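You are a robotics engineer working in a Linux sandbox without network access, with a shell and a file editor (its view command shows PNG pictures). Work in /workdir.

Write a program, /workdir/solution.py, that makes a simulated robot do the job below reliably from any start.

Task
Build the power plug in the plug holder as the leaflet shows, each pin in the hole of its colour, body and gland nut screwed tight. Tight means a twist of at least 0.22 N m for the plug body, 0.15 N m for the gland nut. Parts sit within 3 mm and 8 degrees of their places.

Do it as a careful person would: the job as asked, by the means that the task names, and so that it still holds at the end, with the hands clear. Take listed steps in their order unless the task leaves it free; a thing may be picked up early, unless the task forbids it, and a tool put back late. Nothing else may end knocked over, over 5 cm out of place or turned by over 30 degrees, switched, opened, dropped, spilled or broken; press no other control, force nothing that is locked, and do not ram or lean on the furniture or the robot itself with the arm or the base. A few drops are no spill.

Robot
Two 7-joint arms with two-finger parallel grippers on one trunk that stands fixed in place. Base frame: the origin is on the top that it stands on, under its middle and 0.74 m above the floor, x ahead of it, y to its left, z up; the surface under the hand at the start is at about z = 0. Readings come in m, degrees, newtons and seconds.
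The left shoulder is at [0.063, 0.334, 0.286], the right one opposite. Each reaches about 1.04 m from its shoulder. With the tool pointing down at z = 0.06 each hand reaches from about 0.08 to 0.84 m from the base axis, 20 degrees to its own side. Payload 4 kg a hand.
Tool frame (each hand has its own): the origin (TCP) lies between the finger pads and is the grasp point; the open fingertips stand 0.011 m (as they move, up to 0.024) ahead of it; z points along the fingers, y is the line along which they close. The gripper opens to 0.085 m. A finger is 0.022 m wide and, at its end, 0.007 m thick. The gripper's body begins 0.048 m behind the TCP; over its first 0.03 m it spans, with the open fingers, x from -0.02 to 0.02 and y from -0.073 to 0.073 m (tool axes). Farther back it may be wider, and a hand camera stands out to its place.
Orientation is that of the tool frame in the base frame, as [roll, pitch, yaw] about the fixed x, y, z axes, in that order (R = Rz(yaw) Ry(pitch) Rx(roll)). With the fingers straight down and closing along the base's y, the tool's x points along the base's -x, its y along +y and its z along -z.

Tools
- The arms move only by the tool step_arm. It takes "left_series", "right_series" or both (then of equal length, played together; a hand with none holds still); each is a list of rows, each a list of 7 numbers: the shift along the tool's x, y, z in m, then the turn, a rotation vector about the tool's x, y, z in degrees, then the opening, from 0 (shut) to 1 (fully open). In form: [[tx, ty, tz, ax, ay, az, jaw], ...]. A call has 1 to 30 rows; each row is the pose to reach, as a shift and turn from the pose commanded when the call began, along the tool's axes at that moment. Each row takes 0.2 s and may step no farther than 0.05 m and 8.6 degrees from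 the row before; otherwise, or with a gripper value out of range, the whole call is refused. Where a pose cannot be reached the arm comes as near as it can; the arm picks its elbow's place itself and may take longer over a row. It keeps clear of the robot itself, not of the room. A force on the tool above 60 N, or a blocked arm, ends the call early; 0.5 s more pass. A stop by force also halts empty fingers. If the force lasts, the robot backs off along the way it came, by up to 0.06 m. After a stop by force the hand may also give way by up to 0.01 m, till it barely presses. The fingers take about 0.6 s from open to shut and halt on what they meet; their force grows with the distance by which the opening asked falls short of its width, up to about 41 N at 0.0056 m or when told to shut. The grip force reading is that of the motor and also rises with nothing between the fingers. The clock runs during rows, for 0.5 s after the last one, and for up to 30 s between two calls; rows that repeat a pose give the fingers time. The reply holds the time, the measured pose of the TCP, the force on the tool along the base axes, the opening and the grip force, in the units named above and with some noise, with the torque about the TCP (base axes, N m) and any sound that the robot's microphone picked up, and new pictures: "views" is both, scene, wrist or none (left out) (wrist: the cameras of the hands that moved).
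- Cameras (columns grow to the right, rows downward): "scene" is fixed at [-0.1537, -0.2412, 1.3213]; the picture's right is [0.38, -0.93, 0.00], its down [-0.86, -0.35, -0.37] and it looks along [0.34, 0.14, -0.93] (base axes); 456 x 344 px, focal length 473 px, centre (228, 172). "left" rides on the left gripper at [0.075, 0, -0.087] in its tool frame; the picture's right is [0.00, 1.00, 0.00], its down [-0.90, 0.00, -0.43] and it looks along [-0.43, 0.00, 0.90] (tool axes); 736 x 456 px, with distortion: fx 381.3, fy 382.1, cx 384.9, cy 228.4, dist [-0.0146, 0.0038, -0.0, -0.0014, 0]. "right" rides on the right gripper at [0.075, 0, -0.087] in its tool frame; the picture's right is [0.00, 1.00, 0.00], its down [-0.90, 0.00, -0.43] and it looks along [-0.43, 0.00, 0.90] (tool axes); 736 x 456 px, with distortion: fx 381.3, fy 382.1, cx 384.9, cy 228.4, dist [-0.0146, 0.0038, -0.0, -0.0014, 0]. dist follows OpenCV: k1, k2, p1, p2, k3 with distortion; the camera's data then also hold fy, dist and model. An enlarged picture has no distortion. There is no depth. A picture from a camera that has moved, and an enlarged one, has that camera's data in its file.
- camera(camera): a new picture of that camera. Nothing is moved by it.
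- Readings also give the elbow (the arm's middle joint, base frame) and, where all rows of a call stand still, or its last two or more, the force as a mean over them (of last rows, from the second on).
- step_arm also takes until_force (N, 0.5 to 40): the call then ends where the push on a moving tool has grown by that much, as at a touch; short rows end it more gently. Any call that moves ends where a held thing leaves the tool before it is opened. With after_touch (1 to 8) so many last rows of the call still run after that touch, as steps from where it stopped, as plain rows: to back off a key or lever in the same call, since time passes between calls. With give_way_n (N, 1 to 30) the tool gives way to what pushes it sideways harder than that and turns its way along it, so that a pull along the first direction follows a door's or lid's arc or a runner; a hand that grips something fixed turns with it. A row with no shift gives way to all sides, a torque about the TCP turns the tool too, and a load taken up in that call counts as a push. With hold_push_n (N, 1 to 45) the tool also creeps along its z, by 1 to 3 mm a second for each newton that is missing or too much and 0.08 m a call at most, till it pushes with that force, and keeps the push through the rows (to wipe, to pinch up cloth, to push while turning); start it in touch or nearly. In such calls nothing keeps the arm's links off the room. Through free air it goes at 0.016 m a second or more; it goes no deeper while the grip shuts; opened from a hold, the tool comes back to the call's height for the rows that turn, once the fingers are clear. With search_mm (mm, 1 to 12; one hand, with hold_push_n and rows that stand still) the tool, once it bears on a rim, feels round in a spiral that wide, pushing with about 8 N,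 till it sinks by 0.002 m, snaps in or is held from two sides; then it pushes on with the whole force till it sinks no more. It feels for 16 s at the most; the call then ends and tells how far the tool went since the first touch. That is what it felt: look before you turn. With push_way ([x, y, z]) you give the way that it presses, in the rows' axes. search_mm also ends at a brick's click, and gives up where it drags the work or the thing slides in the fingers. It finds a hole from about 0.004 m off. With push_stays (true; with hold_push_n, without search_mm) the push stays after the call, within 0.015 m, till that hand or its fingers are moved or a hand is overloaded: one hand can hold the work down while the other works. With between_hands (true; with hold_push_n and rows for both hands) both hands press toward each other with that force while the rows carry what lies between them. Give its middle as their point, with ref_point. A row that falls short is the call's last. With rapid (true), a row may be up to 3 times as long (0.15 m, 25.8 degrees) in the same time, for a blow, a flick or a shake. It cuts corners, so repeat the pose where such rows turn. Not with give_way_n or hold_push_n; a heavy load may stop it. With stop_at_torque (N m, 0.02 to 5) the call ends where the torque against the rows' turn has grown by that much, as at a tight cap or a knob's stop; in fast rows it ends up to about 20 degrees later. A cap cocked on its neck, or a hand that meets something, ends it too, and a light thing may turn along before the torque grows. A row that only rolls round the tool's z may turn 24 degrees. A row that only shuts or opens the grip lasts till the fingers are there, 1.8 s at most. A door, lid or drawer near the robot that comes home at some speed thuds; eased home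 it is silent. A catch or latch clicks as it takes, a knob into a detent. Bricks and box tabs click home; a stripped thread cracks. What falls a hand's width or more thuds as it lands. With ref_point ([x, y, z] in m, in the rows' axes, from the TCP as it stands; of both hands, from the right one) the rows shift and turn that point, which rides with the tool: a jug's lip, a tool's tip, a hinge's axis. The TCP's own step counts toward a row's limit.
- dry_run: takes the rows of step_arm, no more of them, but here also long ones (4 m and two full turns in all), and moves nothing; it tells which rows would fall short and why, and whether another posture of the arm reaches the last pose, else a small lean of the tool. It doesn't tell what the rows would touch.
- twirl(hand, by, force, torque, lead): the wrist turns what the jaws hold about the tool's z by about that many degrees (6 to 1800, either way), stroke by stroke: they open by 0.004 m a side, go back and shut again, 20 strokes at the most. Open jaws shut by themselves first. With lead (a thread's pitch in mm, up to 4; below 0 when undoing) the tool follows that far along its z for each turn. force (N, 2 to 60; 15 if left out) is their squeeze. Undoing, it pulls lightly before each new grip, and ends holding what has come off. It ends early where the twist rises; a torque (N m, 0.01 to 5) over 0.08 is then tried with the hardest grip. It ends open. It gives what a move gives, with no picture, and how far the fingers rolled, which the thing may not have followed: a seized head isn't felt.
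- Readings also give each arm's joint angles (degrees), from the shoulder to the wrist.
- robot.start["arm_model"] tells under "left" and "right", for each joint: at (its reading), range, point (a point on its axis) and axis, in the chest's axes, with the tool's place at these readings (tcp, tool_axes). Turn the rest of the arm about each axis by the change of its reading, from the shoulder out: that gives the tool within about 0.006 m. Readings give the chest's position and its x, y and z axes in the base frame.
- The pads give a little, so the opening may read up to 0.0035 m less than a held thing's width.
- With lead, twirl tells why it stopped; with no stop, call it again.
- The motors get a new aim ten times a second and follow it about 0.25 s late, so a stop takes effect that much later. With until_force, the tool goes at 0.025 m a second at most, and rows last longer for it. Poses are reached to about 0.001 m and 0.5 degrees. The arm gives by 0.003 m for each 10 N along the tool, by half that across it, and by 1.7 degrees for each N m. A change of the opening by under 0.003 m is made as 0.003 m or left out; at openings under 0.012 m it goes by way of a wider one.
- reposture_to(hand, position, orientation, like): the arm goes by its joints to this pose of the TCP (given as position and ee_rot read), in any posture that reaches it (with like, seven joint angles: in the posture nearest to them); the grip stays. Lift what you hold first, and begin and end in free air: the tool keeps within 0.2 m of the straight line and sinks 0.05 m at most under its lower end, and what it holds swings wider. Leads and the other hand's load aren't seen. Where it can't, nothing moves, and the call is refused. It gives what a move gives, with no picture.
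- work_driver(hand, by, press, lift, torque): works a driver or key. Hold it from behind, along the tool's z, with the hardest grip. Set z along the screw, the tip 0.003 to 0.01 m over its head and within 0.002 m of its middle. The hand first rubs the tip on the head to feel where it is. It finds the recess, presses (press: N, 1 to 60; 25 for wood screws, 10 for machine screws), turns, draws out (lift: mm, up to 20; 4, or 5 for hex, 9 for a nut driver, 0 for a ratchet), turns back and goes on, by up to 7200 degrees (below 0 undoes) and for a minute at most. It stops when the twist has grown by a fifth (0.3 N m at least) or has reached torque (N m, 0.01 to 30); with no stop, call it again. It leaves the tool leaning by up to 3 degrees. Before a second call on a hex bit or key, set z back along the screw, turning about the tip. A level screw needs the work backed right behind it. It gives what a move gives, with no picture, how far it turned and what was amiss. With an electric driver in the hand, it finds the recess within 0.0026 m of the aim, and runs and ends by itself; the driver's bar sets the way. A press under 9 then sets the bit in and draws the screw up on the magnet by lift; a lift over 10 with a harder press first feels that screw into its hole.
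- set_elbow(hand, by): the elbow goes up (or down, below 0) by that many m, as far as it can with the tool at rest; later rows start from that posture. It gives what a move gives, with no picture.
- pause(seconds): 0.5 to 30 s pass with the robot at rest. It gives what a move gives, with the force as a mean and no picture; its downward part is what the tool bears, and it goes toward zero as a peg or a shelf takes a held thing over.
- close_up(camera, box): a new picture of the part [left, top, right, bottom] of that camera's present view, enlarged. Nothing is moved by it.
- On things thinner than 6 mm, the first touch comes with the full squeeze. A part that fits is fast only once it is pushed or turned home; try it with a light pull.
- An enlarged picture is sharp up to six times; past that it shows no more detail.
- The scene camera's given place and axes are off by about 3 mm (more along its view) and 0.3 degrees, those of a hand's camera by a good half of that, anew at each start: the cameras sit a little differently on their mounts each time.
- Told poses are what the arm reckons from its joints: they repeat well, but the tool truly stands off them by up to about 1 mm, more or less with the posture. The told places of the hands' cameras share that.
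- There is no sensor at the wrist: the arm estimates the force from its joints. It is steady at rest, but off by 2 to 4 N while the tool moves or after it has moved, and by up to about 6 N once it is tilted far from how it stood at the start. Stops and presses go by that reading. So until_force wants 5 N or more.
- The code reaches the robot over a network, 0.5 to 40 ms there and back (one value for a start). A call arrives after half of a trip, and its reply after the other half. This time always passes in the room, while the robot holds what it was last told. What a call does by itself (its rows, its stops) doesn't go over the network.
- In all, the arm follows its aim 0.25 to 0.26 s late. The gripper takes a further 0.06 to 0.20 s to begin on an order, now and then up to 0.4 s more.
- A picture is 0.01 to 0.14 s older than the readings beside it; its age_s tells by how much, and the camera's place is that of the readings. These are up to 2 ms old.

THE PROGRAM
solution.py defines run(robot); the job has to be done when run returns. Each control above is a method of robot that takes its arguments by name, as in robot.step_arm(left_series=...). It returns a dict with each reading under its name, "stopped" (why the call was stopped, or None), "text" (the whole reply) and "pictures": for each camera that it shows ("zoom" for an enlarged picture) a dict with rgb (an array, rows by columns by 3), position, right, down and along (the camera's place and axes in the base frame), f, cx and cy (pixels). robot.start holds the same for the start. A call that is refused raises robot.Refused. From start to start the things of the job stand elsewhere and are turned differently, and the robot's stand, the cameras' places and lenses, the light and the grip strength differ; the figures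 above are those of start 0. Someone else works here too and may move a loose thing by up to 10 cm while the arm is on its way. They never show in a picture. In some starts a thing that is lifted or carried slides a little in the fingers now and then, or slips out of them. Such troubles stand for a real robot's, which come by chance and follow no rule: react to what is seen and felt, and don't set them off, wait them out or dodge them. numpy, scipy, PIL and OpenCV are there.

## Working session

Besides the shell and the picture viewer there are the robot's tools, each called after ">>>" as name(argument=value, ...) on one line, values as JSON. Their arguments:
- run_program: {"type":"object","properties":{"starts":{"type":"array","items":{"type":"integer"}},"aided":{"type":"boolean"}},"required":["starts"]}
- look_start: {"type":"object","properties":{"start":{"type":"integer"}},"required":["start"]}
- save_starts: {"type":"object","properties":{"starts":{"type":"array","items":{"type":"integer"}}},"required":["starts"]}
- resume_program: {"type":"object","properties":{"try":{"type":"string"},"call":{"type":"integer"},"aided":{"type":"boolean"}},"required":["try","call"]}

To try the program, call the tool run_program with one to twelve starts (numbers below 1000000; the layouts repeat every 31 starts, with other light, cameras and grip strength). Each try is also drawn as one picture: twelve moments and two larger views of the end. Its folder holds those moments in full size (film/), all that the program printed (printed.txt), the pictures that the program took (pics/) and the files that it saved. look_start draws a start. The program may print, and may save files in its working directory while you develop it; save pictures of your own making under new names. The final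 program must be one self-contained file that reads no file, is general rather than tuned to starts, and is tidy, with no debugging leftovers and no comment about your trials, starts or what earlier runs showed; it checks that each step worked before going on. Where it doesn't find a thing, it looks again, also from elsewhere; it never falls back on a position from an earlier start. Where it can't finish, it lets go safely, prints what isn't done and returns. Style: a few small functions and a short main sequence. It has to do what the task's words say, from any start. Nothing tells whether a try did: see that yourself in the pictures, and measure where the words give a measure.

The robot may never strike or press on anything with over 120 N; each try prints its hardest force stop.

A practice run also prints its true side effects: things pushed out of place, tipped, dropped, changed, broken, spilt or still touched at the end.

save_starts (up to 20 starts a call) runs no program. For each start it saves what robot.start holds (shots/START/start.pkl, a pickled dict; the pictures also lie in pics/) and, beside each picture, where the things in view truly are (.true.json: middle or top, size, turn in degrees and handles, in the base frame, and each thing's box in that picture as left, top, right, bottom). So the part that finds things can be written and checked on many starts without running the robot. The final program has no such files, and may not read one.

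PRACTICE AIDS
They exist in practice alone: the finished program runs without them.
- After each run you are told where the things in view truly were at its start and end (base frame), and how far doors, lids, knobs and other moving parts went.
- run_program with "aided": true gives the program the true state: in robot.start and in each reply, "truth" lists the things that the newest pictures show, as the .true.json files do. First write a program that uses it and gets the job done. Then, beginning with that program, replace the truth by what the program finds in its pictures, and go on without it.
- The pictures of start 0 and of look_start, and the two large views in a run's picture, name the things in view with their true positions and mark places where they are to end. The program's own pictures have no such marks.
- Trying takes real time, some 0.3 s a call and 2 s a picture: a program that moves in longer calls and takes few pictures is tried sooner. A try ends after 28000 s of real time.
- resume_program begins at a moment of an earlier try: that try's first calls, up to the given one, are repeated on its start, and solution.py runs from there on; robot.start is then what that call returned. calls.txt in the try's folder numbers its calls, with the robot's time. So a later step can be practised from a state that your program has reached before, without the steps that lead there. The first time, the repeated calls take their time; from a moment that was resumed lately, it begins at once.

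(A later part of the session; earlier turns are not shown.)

```bash
cd /workdir; cat src/7_job.py | sed -n 1,340p
```

```text
# ---------------------------------------------------------------- the plug

@dataclass(eq=False)
class Part(Thing):
    """A part of the plug. Heights are above its own bottom."""
    width: float  # between the fingers
    hold: float  # how far down the fingers take it
    base: Thing  # what it goes onto
    seat: np.ndarray  # its pose on the base
    clear: float  # how far down there is room for the fingers once it is seated
    slack: float  # so far above its seat it has surely entered
    spins: int = 0  # in how many turns it fits; 0 for any
    thread: tuple = None  # lead (mm), travel and twist
    last_seen = None
    misses = 0
    fell = verified = cramped = upset = on_plug = tight = False

    is_pin = property(lambda self: isinstance(self.shape, Pin))
    lying = property(lambda self: 45 < tilt(self.pose) < 135)
    on_mat = property(lambda self: carry(self.pose, self.shape.hull)[:, 2].min() < 0.004)
    perched = property(lambda self: self.fell and not self.on_mat and not self.is_pin)
    loose = property(lambda self: self.width + (0.008 if self.cramped else 0.016))
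    place = property(lambda self: self.base.pose @ self.seat @ lift(-self.thread[1] if self.tight else 0))

    @property
    def spots(self):
        """The points on its axis at which it may be taken while it lies."""
        return carry(self.pose, [(0, 0, z) for z in ((0.076, 0.048, 0.03, 0.012) if self.is_pin else [self.hold + 0.005])])

    def fills(self, opening):
        return 0.4 * self.width < opening < self.width + 0.005

    def misturn(self, spin):
        """By how much a spin about its axis is off the nearest one that makes no difference."""
        return wrap(spin, 360 / self.spins) if self.spins else 0

    def relocate(self, pose):
        """Take the measured pose, but for a spin about its axis that makes no difference."""
        spin, self.pose = heading(inv(self.pose) @ pose), pose
        self.pose = pose @ turn("z", np.degrees(np.arctan2(-pose[2, 1], -pose[2, 0])) if self.lying else self.misturn(spin) - spin)

    def lose(self, point):
        self.pose, self.last_seen, self.fell, self.verified, self.on_plug = None, point, True, False, False

    def slip(self, point):
        """The part left the fingers at the point. It may have dropped into its place, or a pin back into the rack."""
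        there, back = (np.linalg.norm((pose[:3, 3] - point)[:2]) for pose in (self.place, self.pose))
        if there < 0.04:
            self.pose, self.on_plug, self.fell = self.place, True, True
        elif back > 0.1 or not self.is_pin:
            self.lose(point)

    def doubt(self, pose):
        """How far the loose part may be off the pose, in mm and degrees along its own axes."""
        if self.perched:
            return [3, 3, 3, 5, 5, 0.01]
        if 45 < tilt(pose) < 135:
            return [1, 5, 5, 8, 4, 0.01] if abs(pose[2, 1]) < 0.7 else [5, 1, 5, 4, 8, 0.01]
        return [5, 5, 1, *2 * [3 if self.fell else 0.3], 8 if self.spins else 0.01]

    def grasps(self, lean):
        """Tool poses with that lean that take the part as it lies."""
        if self.lying and self.shape.flat:
            return []
        if self.lying:
            spots = self.spots
            spots[:, 2] = np.maximum(spots[:, 2] - 0.008, 0.001)
            spots, yaws = map(frame, spots), np.degrees(np.arctan2(self.pose[1, 2], self.pose[0, 2])) + np.array([0, 180])
        else:
            upright = self.pose @ lift(self.hold)
            spots = [upright if tilt(self.pose) < 90 else self.pose @ lift(min(0.016, self.shape.height - 0.003)) @ turn("x", 180)]
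            yaws = [yaw for yaw in range(0, 360, 15) if self.shape is not CARRIER or abs(wrap(yaw, 180)) <= 45]
        corner = frame((-0.007 * np.sign(lean), 0.0268 * (self.shape is RING), -Fingers(self.width).tip))
        return [spot @ lift(0.004 * abs(np.sin(np.radians(lean)))) @ pointing(yaw, lean) @ corner for spot in spots for yaw in yaws]

    def lowest(self, grasp):
        """The height of the fingertips' lowest corner on the part."""
        return carry(grasp, [(x, 0, Fingers(self.width).tip) for x in (-0.01, 0.01)])[:, 2].min()

    def seatable(self, grasp):
        return abs(lean_of(grasp)) < 65 and self.clear - self.lowest(grasp) < self.slack - 0.001


def plug(holder):
    """The parts in the leaflet's order."""
    shell = Part("shell", SHELL, "red", 0.0587, 0.032, holder, lift(0.010), 0.024, 0.003, spins=1)
    carrier = Part("carrier", CARRIER, "light", 0.0449, 0.021, shell, lift(0.044), 0.018, 0.009, spins=1)
    pins = [Part(f"{colour} pin", shape, "any", 0.0108, shape.height - 0.017, carrier,
                 frame(np.r_[hole, 50.5] / 1000) @ lift(-shape.height), shape.height + 0.002, 0.038)
            for colour, hole, shape in zip(PIN_COLOURS, HOLES, [EARTH_PIN] + 4 * [PIN])]
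    body = Part("body", BODY, "light", 0.0583, 0.023, shell, lift(0.061), 0, 0.003, thread=(3, 0.006, 0.45))
    return [shell, carrier, *pins,
            Part("retainer", RETAINER, "yellow", 0.0484, 0.0025, carrier, lift(0.032), -0.01, 0.005, spins=5),
            Part("ring", RING, "yellow", 0.005, 0.003, shell, lift(0.047), 0.05, 0.055),
            body,
            Part("cage", CAGE, "light", 0.0275, 0.018, body, lift(0.064), 0.013, 0.009),
            Part("grommet", GROMMET, "black", 0.0268, 0.017, body, lift(0.072), 0.014, 0.009),
            Part("nut", NUT, "red", 0.0449, 0.012, body, lift(0.0745), 0, 0.003, thread=(2.5, 0.0065, 0.35))]


def alike(a, b):
    change = inv(a) @ b
    return np.linalg.norm(change[:3, 3]) < 0.006 and np.linalg.norm(rotvec(change)) < 8


def distinct(poses, count):
    """The first few of the poses whose axes point different ways."""
    return [pose for i, pose in enumerate(poses) if all(pose[:3, 2] @ other[:3, 2] < 0.97 for other in poses[:i])][:count]


def lean_of(tool):
    return np.degrees(np.arctan2(-tool[2, 0], -tool[2, 2]))


def yaw_of(tool):
    return np.degrees(np.arctan2(-tool[0, 1], tool[1, 1]))


def awkwardness(lean):
    return 0.03 * abs(lean) + 0.01 * max(lean, 0)


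def cheapest(ways):
    return min(filter(None, ways), key=lambda way: way.cost, default=None)


def hooked(bearing):
    """The pose of a ring, on its seat, that hangs on the shell's neck with its high side at the bearing."""
    return turn("z", bearing) @ frame((-0.0013, 0, 0.012)) @ turn("y", -14) @ lift(-0.004)


def stripes(view, cage):
    """How strongly the near wall of the cage is striped towards its top."""
    eye = carry(inv(cage), view.eye)
    angles = np.arctan2(eye[1], eye[0]) + np.linspace(-1, 1, 60)
    band = np.c_[0.014 * np.cos(angles), 0.014 * np.sin(angles), 0.0195 + 0 * angles]
    return np.abs(np.diff(sample(view.rgb, view.pixels(carry(cage, band))).mean(1))).sum()


def borne_out(view, part, pose, hiding):
    """Whether more than edges tell that the part is there: the cage's slits, or else its colour beside those edges."""
    if part.shape is CAGE:
        return max(stripes(view, pose) for pose in either_way(CAGE, pose)) > 300
    pixels = view.pixels(visible_edges(view, [(part.shape, pose)], hiding)[:, 0])
    tint = sample(cv2.dilate(view.masks[part.colour], np.ones((9, 9))), pixels).mean()
    return tint > (0.7 if part.shape is RING else 0.88)


def keyed_by_colour(view, carrier):
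    """The carrier's pose, turned by so many holes that their colours agree."""
    costs = colour_costs(view, carry(carrier, np.array([circle(6.3, 30, *hole)[:, 0] for hole in HOLES]) / 1000))
    return carrier @ turn("z", 72 * np.argmin([np.trace(np.roll(costs, -step, 0)) for step in range(5)]))


# ---------------------------------------------------------------- the job

class Job:
    VIEWPOINTS = [(0.28, -0.26, 180), (0.08, -0.14, 0), (0.28, 0.26, 180), (0.08, 0.14, 0), (0.16, 0.42, -120),
                  (0.3, 0, 180), (0.3, 0.42, -120), (0.16, -0.42, 120), (0.2, 0.1, 90), (0.2, -0.1, -90)]
    LEANS = (0, -15, 15, -30, 30, -45, 45, -60, 60)

    def __init__(self, robot):
        self.holder, self.rack = Thing("holder", HOLDER, "light"), Thing("rack", RACK, "light")
        self.parts, self.stack = plug(self.holder), [self.holder]
        self.bench = Bench([self.holder, self.rack, *self.parts])
        left, right = self.hands = [Hand(robot, side, self.bench) for side in ("left", "right")]
        left.other, right.other = right, left

    pieces = property(lambda self: [(thing.shape, thing.pose) for thing in self.stack])
    top = property(lambda self: max(thing.pose[2, 3] + thing.shape.height for thing in self.stack))
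    peak = property(lambda self: np.r_[self.holder.pose[:2, 3], self.top])

    def reach(self, runs, openings, ignore=(), extra=0):
        """Bring whichever hand does it best to any of the runs, each of which may cost extra. Gives the way."""
        ways = []
        for hand in self.hands:
            for way, cost in zip(hand.ways(runs, openings, ignore), np.broadcast_to(extra, len(runs))):
                if way:
                    way.cost += cost + 0.4 * hand.parked
                    ways.append(way)
        if not ways:
            raise Trouble("neither hand has room there")
        way = cheapest(ways)
        way.hand.travel(way, Fingers.OPEN if any(openings) else 0)
        return way

    # ------------------------------------------------------------ finding

    def aim_camera(self, point, yaw, distance=0.5, leans=(-25, 0)):
        """Bring a hand's camera to look at the point, if possible with a free sight, that yaw and the first lean."""
        turns, leans = np.array(list(itertools.product(range(-180, 180, 20), leans))).T
        back = frame(-carry(Hand.CAMERA, (0, 0, distance)))
        tools = np.array([frame(point) @ pointing(yaw + angle, lean) @ back for angle, lean in zip(turns, leans)])
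        hidden = np.sum(self.bench.gap(rod(point, (tools @ Hand.CAMERA)[:, :3, 3], 0, 12)) < 0, 1)
        return self.reach(tools[:, None], [Fingers.OPEN], extra=hidden + 0.015 * np.abs(turns) + 0.04 * np.abs(leans - leans[0])).hand

    def search(self, things, viewpoints, first=1):
        """Look down from one viewpoint after another, the first few at least, till all things are found. Gives the views."""
        views = []
        for count, (x, y, yaw) in enumerate(viewpoints, 1):
            try:
                views.append(self.aim_camera((x, y, 0), yaw).glance())
                self.bench.note(views[-1])
            except Trouble as trouble:
                print(f"No look at [{x:.2f}, {y:.2f}]: {trouble}.")
            for thing in things * (count >= first):
                if thing.pose is None:
                    thing.pose = find(thing, views, self.bench, least=0.6 - 0.03 * (count - first))
            if all(thing.pose is not None for thing in things):
                break
        self.bench.chart()
        return views

    def survey(self):
        """Find all things, the holder's mark, and which pin stands where in the rack."""
        for hand in self.hands:
            x, y, z = hand.aim[:3, 3]
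            hand.move(frame((x - 0.1, np.clip(y, -0.36, 0.36), z + 0.1), hand.aim[:3, :3]))
            hand.glance()
        loose = sorted((part for part in self.parts if not part.is_pin), key=lambda part: -part.shape.height)
        things = [self.holder, self.rack, *loose]
        views = self.search(things, self.VIEWPOINTS, first=5)
        for thing in things:
            if thing.pose is None:
                raise Trouble(f"the {thing.name} can't be found")
        sides, mark = [self.holder.pose, self.holder.pose @ turn("z", 180)], circle(3, 10, x=43.3)[:, 0] / 1000
        self.holder.pose = max(sides, key=lambda pose: sum(sample(view.masks["yellow"], view.pixels(carry(pose, mark))).sum() for view in views))
        self.read_rack()

    def read_rack(self):
        for yaw in (180, 0, 90):
            hand = self.aim_camera(self.rack.centre + [0, 0, 0.04], heading(self.rack.pose) + yaw, 0.28, leans=[0])
            view = hand.look(RACK, self.rack.pose @ lift(0.03), margin=0.03)
            pieces = [(RACK, self.rack.pose), *((PIN, self.rack.pose @ socket) for socket in SOCKETS)]
            score, motion = fit(view, pieces, self.rack.pose, [4, 4, 1, 0.2, 0.2, 3], hand.fingers)
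            if score > 0.3:
                self.rack.pose = motion @ self.rack.pose
                poses = [self.rack.pose @ socket for socket in SOCKETS]
                fronts = [0.0053 * (view.eye - pose[:3, 3]) / np.linalg.norm((view.eye - pose[:3, 3])[:2]) * [1, 1, 0] for pose in poses]
                sleeves = [carry(pose, np.linspace((0, 0, 0.069), (0, 0, 0.079), 9)) + front for pose, front in zip(poses, fronts)]
                pins = [part for part in self.parts if part.is_pin]
                for socket, colour in zip(*linear_sum_assignment(colour_costs(view, np.array(sleeves)))):
                    pins[colour].pose, pins[colour].verified = poses[socket], True
                return
        raise Trouble("the pins don't show in the rack")

    def sight(self, hand, part, afresh=False):
        """Measure a loose part closely; afresh, also which way round it is. Tells whether it is there."""
        shape, anyhow = part.shape, afresh and (part.fell or tilt(part.pose) > 135)
        view = hand.look(shape, part.pose, margin=0.03 if anyhow else 0.012)
        hiding = hand.fingers + [(RACK, self.rack.pose)] + self.pieces * (not part.on_mat)
        outline, poses = shape.plain if part.spins and (afresh or tilt(part.pose) > 45) else shape, [part.pose]
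        if anyhow and part.perched:
            poses += [measure(view, outline, [pose], [12, 12, 12, 8, 8, 0.01], hiding)[1] for pose in perches(shape, self.peak)]
        elif anyhow:
            poses = tumbles(part)
        fits = [measure(view, outline, [pose], part.doubt(pose), hiding) for pose in poses]
        fits.sort(key=lambda fit: -fit[0] - 0.5 * part.on_mat * match(view, part, fit[1], reach=0)[0])
        score, pose = fits[0]
        if afresh and part.spins:
            poses = distinct([pose for _, pose in fits for pose in either_way(shape, pose)[:1 + anyhow]], 6)
            poses = np.vstack([likely_spins(view, shape, pose, hiding) for pose in poses])
            score, pose = measure(view, shape, poses, [1, 1, 1, *2 * [3 if anyhow else 0.3], 4], hiding)
        if score < (0.32 if anyhow else 0.25) or score < 0.55 and part.on_mat and match(view, part, pose)[0] < 0.3:
            return False
        if afresh and part.perched and not borne_out(view, part, pose, hiding):
            return False
        if afresh and shape is CARRIER and tilt(pose) < 45:
            pose = keyed_by_colour(view, pose)
        if afresh and shape is CAGE:
            pose = max(either_way(shape, pose), key=lambda pose: stripes(view, pose))
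        part.relocate(pose)
        return True

    def inspect(self, part):
        """Look at a part from one side after another, till a look bears out how it was thought to lie."""
        for yaw in (180, 120, 240):
            pose, centre = part.pose, part.centre
            with contextlib.suppress(Trouble):
                if self.sight(self.aim_camera(centre, yaw, 0.22, leans=(0, 15, 30)), part, afresh=True):
                    part.verified |= np.linalg.norm(part.centre - centre) < 0.006
                    if alike(pose, part.pose):
                        break
        if not part.verified:
            part.mistaken += (part.centre,) * part.fell
            part.lose(part.centre)

    def sight_stack(self, hand, hiding=()):
        """Measure the holder with all that is in it."""
        view = hand.look(HOLDER, self.holder.pose @ np.diag([0.8, 0.8, self.top / HOLDER.height, 1]), margin=0.004)
        score, motion = fit(view, self.pieces, self.holder.pose, [3, 3, 1, 0.2, 0.2, 2], [*hand.fingers, *hiding])
        if score < 0.25:
            hand.barred.append(hand.way.poses[0])
            raise Trouble("the plug doesn't show in the holder")
        for thing in self.stack:
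            thing.pose = motion @ thing.pose
        return view, motion

    def sight_held(self, hand, part):
        """Measure how the part sits in the fingers, where it may have slid or swung."""
        pose = hand.pose @ inv(hand.grasp)
        view, hiding = hand.look(part.shape, pose, margin=0.012), hand.fingers + self.pieces
        pivot = frame(carry(hand.pose, (0, 0, Fingers(part.width).tip - 0.008)), hand.pose[:3, :3])
        fits = []
        for slide, swing in ((0, 0), (0.004, 0), (0.008, 0), *((0.002, swing) for swing in (-0.16, -0.1, -0.05, 0.05, 0.1, 0.16))):
            start, doubt = lift(-slide) @ nudge([0, 0, 0, 0, swing, 0], pivot) @ pose, 2 if slide else 1
            score, motion = fit(view, [(part.shape, start)], pivot, doubt * np.array([1.5, 0.5, 1.5, 0.3, 2, 2 if part.spins else 0.3]), hiding)
            fits.append((score - 0.05 * doubt, motion @ start))
        score, pose = best(fits)
        if score < 0.2:
            raise Trouble(f"the {part.name} doesn't show in the fingers")
        hand.grasp = inv(pose) @ hand.pose
        return pose

    # ------------------------------------------------------------ planning

    def rise(self, part, grasp):
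        """How far above its seat the part is clear of the plug, and the fingers are clear of the seated part."""
        return 0.012 + max(self.top - part.place[2, 3], part.shape.height - part.lowest(grasp))

    def placings(self, hand, part, grasps):
        """For each grasp, the best way to seat the part: from beside the plug, where the camera sees both, over it and down."""
        spins = [turn("z", angle) for angle in range(0, 360, 360 // part.spins if part.spins else 15)]
        runs = []
        for grasp in grasps:
            column, row = np.int32(hand.lens.size * [0.52, 0.27])
            if silhouette(hand.camera(grasp), part.shape, np.eye(4))[:row + 20, column].any():
                column *= 0.45
            for spin in spins:
                seated = part.place @ spin @ grasp
                above = lift(self.rise(part, grasp)) @ seated
                aside = self.peak - hand.camera(above).at_height((column, row), self.top)
                runs.append([lift(max(0, part.clear - part.lowest(grasp))) @ seated, above, frame(aside / 2) @ above, frame(aside) @ above])
        ways = hand.ways(runs, [part.width, Fingers.OPEN], [*self.stack, part])
        return [cheapest(ways[start:start + len(spins)]) for start in range(0, len(ways), len(spins))]

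    def settings(self, hand, part, grasp):
        """The best way to set the part down where both hands have room for it: upright if the grasp allows it."""
```

```bash
cd /workdir; cat src/7_job.py | sed -n 341,667p
```

```text
        spots = self.bench.GRID[::4, ::4]
        spots = spots[(self.bench.room(spots, [part]) > 0.06) & (spots[..., 0] > 0.1)]
        far = sum(np.abs(np.linalg.norm(spots - each.arm.base, axis=1) - 0.42) for each in (hand, *self.hands))
        for pose in [np.eye(4)] * (not part.is_pin) + [laid(part.shape), laid(part.shape) @ turn("z", 180)]:
            tool = pose @ turn("z", -yaw_of(grasp)) @ grasp
            later = [pointing(0, np.copysign(45, -pose[0, 2] * np.cos(np.radians(yaw_of(tool)))))] * int(tilt(pose) > 45)
            runs = [[frame(spot) @ turn("z", yaw) @ tool for tool in (*(frame(tool[:3, 3]) @ turn("z", yaw_of(tool)) @ each for each in later), lift(0.002) @ tool, lift(0.03) @ tool)]
                    for spot in spots[np.argsort(far)[:12]] for yaw in range(0, 360, 30)]
            way = abs(lean_of(tool)) < 65 and cheapest(hand.ways(runs, [part.width, part.loose], [part]))
            if way:
                way.cost += 6 * (tilt(pose) > 45)
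                return way
        return None

    def pickings(self, hand, part, lean):
        """The ways to take the part with that lean, the best first."""
        top, runs = carry(part.pose, part.shape.hull)[:, 2].max(), []
        for tool in part.grasps(lean):
            near = lift(top + 0.02 - carry(tool, (0, 0, Fingers(part.width).tip))[2]) @ tool
            for roll in (0, -15, 15, -30, 30) if part.cramped and part.lying and not part.is_pin else [0]:
                runs.append(part.pose @ turn("z", roll) @ inv(part.pose) @ [tool, lift(0.015) @ tool, near, near @ lift(-0.07)])
        ignore = [part] if part.on_mat else [part, *self.stack]
        return sorted(filter(None, hand.ways(runs, [part.width, part.loose], ignore)), key=lambda way: way.cost)

    def plan(self, part):
        """The best way to take the part so that it can be seated, or else so that it can be set down in a better place."""
        plans, ways = [], []
        for lean, hand in itertools.product(self.LEANS, self.hands):
            if plans and min(cost for cost, _ in plans) < awkwardness(lean) + 1.2 and not part.lying:
                break
            picks = self.pickings(hand, part, lean)[:None if part.spins or part.lying else 2]
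            ways += [(way.cost + awkwardness(lean), way) for way in picks[:1]]
            picks = [way for way in picks if part.seatable(inv(part.pose) @ way.poses[0]) and not (part.spins and part.lying)]
            for pick, placing in zip(picks, self.placings(hand, part, [inv(part.pose) @ way.poses[0] for way in picks])):
                if placing:
                    cost = pick.cost + placing.cost + 0.2 * hand.parked + awkwardness(lean) / 2 + awkwardness(lean_of(placing.poses[0]))
                    plans.append((cost + 0.1 * np.abs(placing.posture - pick.posture).max() * (part.spins == 1), pick))
        for cost, pick in ways if not plans else ():
            setting = self.settings(pick.hand, part, inv(part.pose) @ pick.poses[0])
            if setting:
                plans.append((cost + setting.cost, pick))
        return min(plans, key=lambda plan: plan[0], default=(0, None))[1]

    # ------------------------------------------------------------ handling

    def find_again(self, part):
        """Look for a lost part, first where it was last seen.

        If it doesn't show, look on the plug next, or else draw what looks most like it into the open."""
        views = self.search([part], [(*part.last_seen[:2], 180), (*part.last_seen[:2], 0), *self.VIEWPOINTS])
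        if part.pose is None:
            part.mistaken, part.misses = (), part.misses + 1
            part.pose = find(part, views, self.bench, least=0.15)
            if part.pose is None or part.misses % 2 == 0:
                part.pose, part.on_plug = part.place, True
            else:
                self.draw(part)
            raise Trouble(f"the {part.name} can't be found")
        for other in self.parts[self.parts.index(part) + 1:]:  # they may have been shifted as well
            pose = None if other.is_pin else find(other, views, self.bench, least=0.6)
            if pose is not None and np.linalg.norm(carry(pose, (0, 0, other.shape.height / 2)) - other.centre) > 0.008:
                other.pose, other.fell = pose, True

    def draw(self, part):
        """Move a part along the mat to where there is more room to take it.

        The shut fingers push it from behind or, where they don't fit there, press on its top."""
        hull = carry(part.pose, part.shape.hull)
        top = hull[:, 2].max()
        low = max(top - 0.02, 0.001)
        shifts = [carry(turn("z", bearing), (length, 0, 0)) for bearing in range(0, 360, 20) for length in (0.04, 0.09, 0.15)]
        lanes = np.linspace(shifts, 0, 5, axis=1)
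        room = self.bench.room(part.centre + lanes, [part])
        gaps = self.bench.gap(np.insert(hull + lanes[:, :, None], 3, 0, axis=-1), [part]).min(2)
        free = np.flatnonzero((gaps.min(1) > gaps[:, -1] - 0.003) & (room.min(1) > room[:, -1] - 0.005))
        gains = 70 * np.minimum(room[:, 0], 0.09) - 10 * np.linalg.norm(shifts, axis=1)
        runs, costs = [], []
        for lane in sorted(free, key=lambda lane: -gains[lane])[:12]:
            ahead = shifts[lane] / np.linalg.norm(shifts[lane])
            behind = part.centre + ahead * (np.min((hull - part.centre) @ ahead) - 0.016)
            starts = [(*behind[:2], low), *((x, y, top) for x, y, _ in part.spots)]
            for (x, y, z), yaw, lean in itertools.product(starts, range(0, 360, 30), self.LEANS):
                tool = frame((x, y, z + abs(lean) / 5000)) @ pointing(yaw, lean) @ lift(-Fingers(0).tip)
                near = lift(top + 0.015 - z) @ tool
                runs.append([*(frame(shift) @ tool for shift in lanes[lane, ::2]), near, near @ lift(-0.06)])
                costs.append(awkwardness(lean) - gains[lane] + 2 * (z == top))
        part.lose(part.centre)
        way = self.reach(runs, [0], [part], costs)
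        hand, (end, _, start, near, _) = way.hand, way.poses
        hand.move(near)
        if not hand.move(lift(low - top - 0.015) @ near, until_force=7, step=0.003):
            hand.move(lift(-0.003) @ hand.aim)
        hand.move(frame((end - start)[:3, 3]) @ hand.aim, until_force=20, step=0.005)
        hand.move(lift(0.04) @ hand.aim, lift(0.04) @ hand.aim @ lift(-0.04), step=0.02)

    def make_room(self, part):
        """First look at the mat round a part that can't be taken, and allow for a closer fit. Failing that, move the part."""
        if part.cramped:
            self.draw(part)
        else:
            part.cramped = True
            self.search([], [(*part.centre[:2], 180)])

    def pick(self, part):
        """Look at the part from far and from near. If it lies as planned, take it."""
        way, planned = self.plan(part), part.pose
        if not way:
            return self.make_room(part)
        hand, (tool, _, near, far) = way.hand, way.poses
        hand.travel(way)
        part.verified = False
        for pose in (far, near):
            hand.move(pose)
            if not self.sight(hand, part):
                return part.lose(part.centre)
            if not alike(planned, part.pose):
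                return None
        tool, near = part.pose @ inv(planned) @ [tool, near]
        hand.jaw = part.loose
        hand.move(near, rest=2)
        hand.move(tool, until_force=10, step=0.005)
        if np.linalg.norm((hand.pose - tool)[:3, 3]) < 0.003:
            hand.grip(0)
            if part.fills(hand.opening):
                hand.held, hand.grasp, part.upset, part.misses = part, inv(part.pose) @ hand.pose, part.lying, 0
            else:
                hand.grip(part.loose)
        hand.move(near, step=0.02)
        if not hand.held:
            hand.barred.append(way.poses[0])
            if part.on_mat:
                part.lose(part.centre)
            raise Trouble(f"the fingers missed the {part.name}")

    def put(self, hand, part):
        """Put the held part on the plug; if this grasp won't do for that, set it down to take it anew."""
        fit_for_it = part.seatable(hand.grasp) and not (part.spins and part.upset)
        placing = fit_for_it and self.placings(hand, part, [hand.grasp])[0]
        part.misses += 1
        if placing and not (part.misses > 3 and self.settings(hand, part, hand.grasp)):
            hand.travel(placing)
            self.insert(hand, part)
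        else:
            self.set_down(hand, part)

    def insert(self, hand, part):
        """Measure the held part and its place, lower it in, and let go if it has entered."""
        held = self.sight_held(hand, part)
        view, _ = self.sight_stack(hand, [(part.shape, held)])
        hiding = [piece for piece in self.pieces if piece[1] is not part.base.pose] + hand.fingers + [(part.shape, held)]
        score, pose = measure(view, part.base.shape, [part.base.pose], [0.5, 0.5, 0.2, 0.05, 0.05, 2], hiding)
        place = (pose if score > 0.3 else part.base.pose) @ part.seat
        spin = heading(inv(place) @ held)
        seated = place @ turn("z", spin - part.misturn(spin)) @ hand.grasp
        above = lift(self.rise(part, hand.grasp)) @ seated
        hand.move(above, step=0.02)
        hand.move(lift(max(-0.003, part.clear - part.lowest(hand.grasp))) @ seated, until_force=10, step=0.004)
        if (hand.pose - seated)[2, 3] > part.slack:
            hand.feel_in(3 if part.misses < 3 else 5)
        if (hand.pose - seated)[2, 3] < part.slack:
            hand.let_go(part.loose)
            part.pose, part.on_plug, hand.jaw = place, True, Fingers.OPEN
        hand.move(above, step=0.02)
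        if hand.held:
            raise Trouble(f"the {part.name} didn't go in")

    def set_down(self, hand, part):
        way = self.settings(hand, part, hand.grasp)
        if not way:
            raise Trouble(f"there is no room to set the {part.name} down")
        hand.travel(way)
        self.lay(hand, part)

    def lay(self, hand, part):
        """Lower the held part till it rests, let go and rise."""
        down = lift(-carry(hand.aim @ inv(hand.grasp), part.shape.hull)[:, 2].min()) @ hand.aim
        hand.move(lift(-0.003) @ down, until_force=8, step=0.003)
        hand.let_go(part.loose)
        part.pose = down @ inv(hand.grasp)
        hand.move(lift(0.08) @ hand.aim, step=0.02)

    def over_plug(self, part, runs, openings=(Fingers.OPEN,), extra=0):
        """Bring a hand over the part on the plug along the best of the runs. Gives the hand, and the run as measured from there."""
        way = self.reach(runs, openings, [*self.stack, part], extra)
        motion = self.sight_stack(way.hand, [(part.shape, part.pose)])[1]
        part.pose = motion @ part.pose
        return way.hand, motion @ way.poses

    def check(self, part):
        """Measure the part on the plug, from another side after each miss. Tells whether it sits in its place."""
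        swing = 90 * (part.misses > 1)
        yaws, yaw = np.arange(0, 360, 15), next(yaw_of(hand.aim) for hand in self.hands if not hand.parked)
        spot = frame((*self.holder.pose[:2, 3], max(self.top, part.place[2, 3] + part.shape.height) + 0.04))
        hand, _ = self.over_plug(part, [[spot @ pointing(yaw + angle, 0)] for angle in yaws], extra=0.02 * np.maximum(swing - np.abs(wrap(yaws)), 0))
        view = hand.look(part.shape, part.place @ lift(0.005), margin=0.012)
        hiding, least = hand.fingers + self.pieces, 0.25 if part.shape is CAGE else 0.38
        if part.shape is RING:
            poses, spread = [part.place @ hooked(bearing) for bearing in range(0, 360, 45)], [0.7, 0.7, 2, 4, 4, 0.01]
        else:
            poses, spread = [part.place @ lift(height) for height in (0.008, 0.018)], [1, 1, 3, 1, 1, 3 if part.spins else 0.01]
        seated, raised = (measure(view, part.shape, some, spread, hiding) for some in ([part.place], poses))
        score, part.pose = best([(seated[0] + 0.03, seated[1]), raised])
        if score < least or part.fell and not borne_out(view, part, part.pose, hiding):
            part.lose(part.place[:3, 3])
            if not part.is_pin:
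                part.pose = frame(self.peak)
            raise Trouble(f"the {part.name} doesn't show in its place")
        change = inv(part.place) @ part.pose
        return abs(change[2, 3]) < 0.0025 and tilt(change) < 4

    def unhook(self, ring):
        """Stroke the low side of a ring that hangs on the shell's neck upwards, so that it comes level and drops."""
        low = np.degrees(np.arctan2(ring.pose[1, 2], ring.pose[0, 2]))
        half, tip = Fingers.OPEN / 2, Fingers(Fingers.OPEN).tip
        path = [(0.025, 0.002), (0.033, 0.002), (half, 0.002), (half, 0.08)]
        choices = list(itertools.product(range(-40, 41, 10), (-90, 90), (0, -20, 20)))
        runs = [[frame(ring.place[:3, 3]) @ turn("z", low + side) @ frame((radius - half, 0, height + abs(lean) / 5000))
                 @ pointing(yaw, lean) @ lift(-tip) for radius, height in path] for side, yaw, lean in choices]
        hand, (pressed, near, beside, above) = self.over_plug(ring, runs, extra=np.abs(choices) @ [0.2, 0, 0.3])
        if hand.move(beside, until_force=10, step=0.005):
            hand.move(near, step=0.005)
            hand.move(pressed, until_force=10, step=0.001)
            touching = frame((pressed - near)[:3, 3] / 16) @ hand.aim
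            hand.move(touching, lift(0.012) @ touching, step=0.001)
            hand.move(lift(0.012) @ beside, step=0.004)
        hand.move(above)

    def press_home(self, ring):
        """Press the ring down onto the shoulder with both fingertips. Tells whether it got there."""
        opening = 0.0545
        home = frame(ring.place[:3, 3]) @ lift(RING.height + Fingers(opening).tip)
        runs = [[home @ lift(height) @ pointing(yaw, 0) for height in (0, 0.07)] for yaw in range(0, 360, 15)]
        hand, (home, above) = self.over_plug(ring, runs, [opening, Fingers.OPEN])
        hand.grip(opening)
        hand.move(lift(-0.003) @ home, until_force=10, step=0.004)
        there = (hand.pose - home)[2, 3] < 0.002
        hand.move(above, step=0.02)
        return there

    def screw(self, part):
        """Turn the part home, in short strokes so that the hand's camera stays clear."""
        lead, _, twist = part.thread
        grip = frame(part.pose[:3, 3]) @ lift(part.hold + Fingers(part.width).tip)
        yaws, strokes = np.array(list(itertools.product(range(0, 360, 15), (75, 50, 30)))).T
        runs = [[*(grip @ pointing(yaw - angle, 0) for angle in (stroke + 15, stroke / 2, -10, 0)),
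                 lift(part.shape.height + 0.01) @ grip @ pointing(yaw, 0)] for yaw, stroke in zip(yaws, strokes)]
        hand, (end, *_, start, above) = self.over_plug(part, runs, [part.width, part.loose], extra=150 / strokes)
        stroke = round(rotvec(inv(start) @ end)[2]) - 15
        hand.jaw = part.loose
        hand.move(start, until_force=10, step=0.005)
        for _ in range(1800 // stroke):
            stopped = hand.call("twirl", hand=hand.side, by=stroke, force=20, torque=twist, lead=lead)
            hand.aim, part.tight = hand.pose, "rose to the torque" in (stopped or "")
            hand.move(frame((*start[:2, 3], hand.pose[2, 3]), start[:3, :3]))
            if part.tight:
                break
        hand.jaw = Fingers.OPEN
        hand.move(above)

    def finish(self, part):
        """Look at a part that is on the plug and do what it still needs. Tells whether it needed nothing."""
        seated = self.check(part)
        if part.shape is RING and tilt(part.pose) < 11:
            part.misses += 1
            if self.press_home(part):
                part.pose = part.place
                return True
        elif seated and (part.tight or not part.thread):
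            return True
        elif seated:
            self.screw(part)
        elif part.shape is RING:
            self.unhook(part)
        elif part.tight:
            raise Trouble(f"the {part.name} is tight but not home")
        else:
            part.on_plug = False
            raise Trouble(f"the {part.name} doesn't sit in its place")
        return False

    def build_in(self, part):
        """Take whichever step the part needs next, till it is in its place."""
        troubles = []
        for hand in self.hands:
            hand.barred, hand.unreached = [], []
        for _ in range(60):
            try:
                hand = next((hand for hand in self.hands if hand.held), None)
                if hand:
                    self.put(hand, part)
                elif part.pose is None:
                    self.find_again(part)
                elif part.on_plug:
                    if self.finish(part):
                        return self.stack.append(part)
                elif part.verified:
                    self.pick(part)
                else:
                    self.inspect(part)
            except Trouble as trouble:
                if troubles.count(str(trouble)) > 5:
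                    raise
                troubles.append(str(trouble))
                print(f"Trying again: {trouble}.")
        raise Trouble(f"the {part.name} could not be built in")

    def withdraw(self):
        """Put down what is still held, in a good place or else just below, and draw the arms back."""
        for hand, step in itertools.product(self.hands, (self.set_down, self.lay, None)):
            try:
                if not step:
                    hand.park()
                elif hand.held:
                    step(hand, hand.held)
            except Trouble as trouble:
                print(f"While the {hand.side} hand withdrew: {trouble}.")


def run(robot):
    job = Job(robot)
    try:
        job.survey()
        for part in job.parts:
            job.build_in(part)
    except Trouble as trouble:
        print(f"Not done: {', '.join(part.name for part in job.parts if part not in job.stack)}, because {trouble}.")
    job.withdraw()
```

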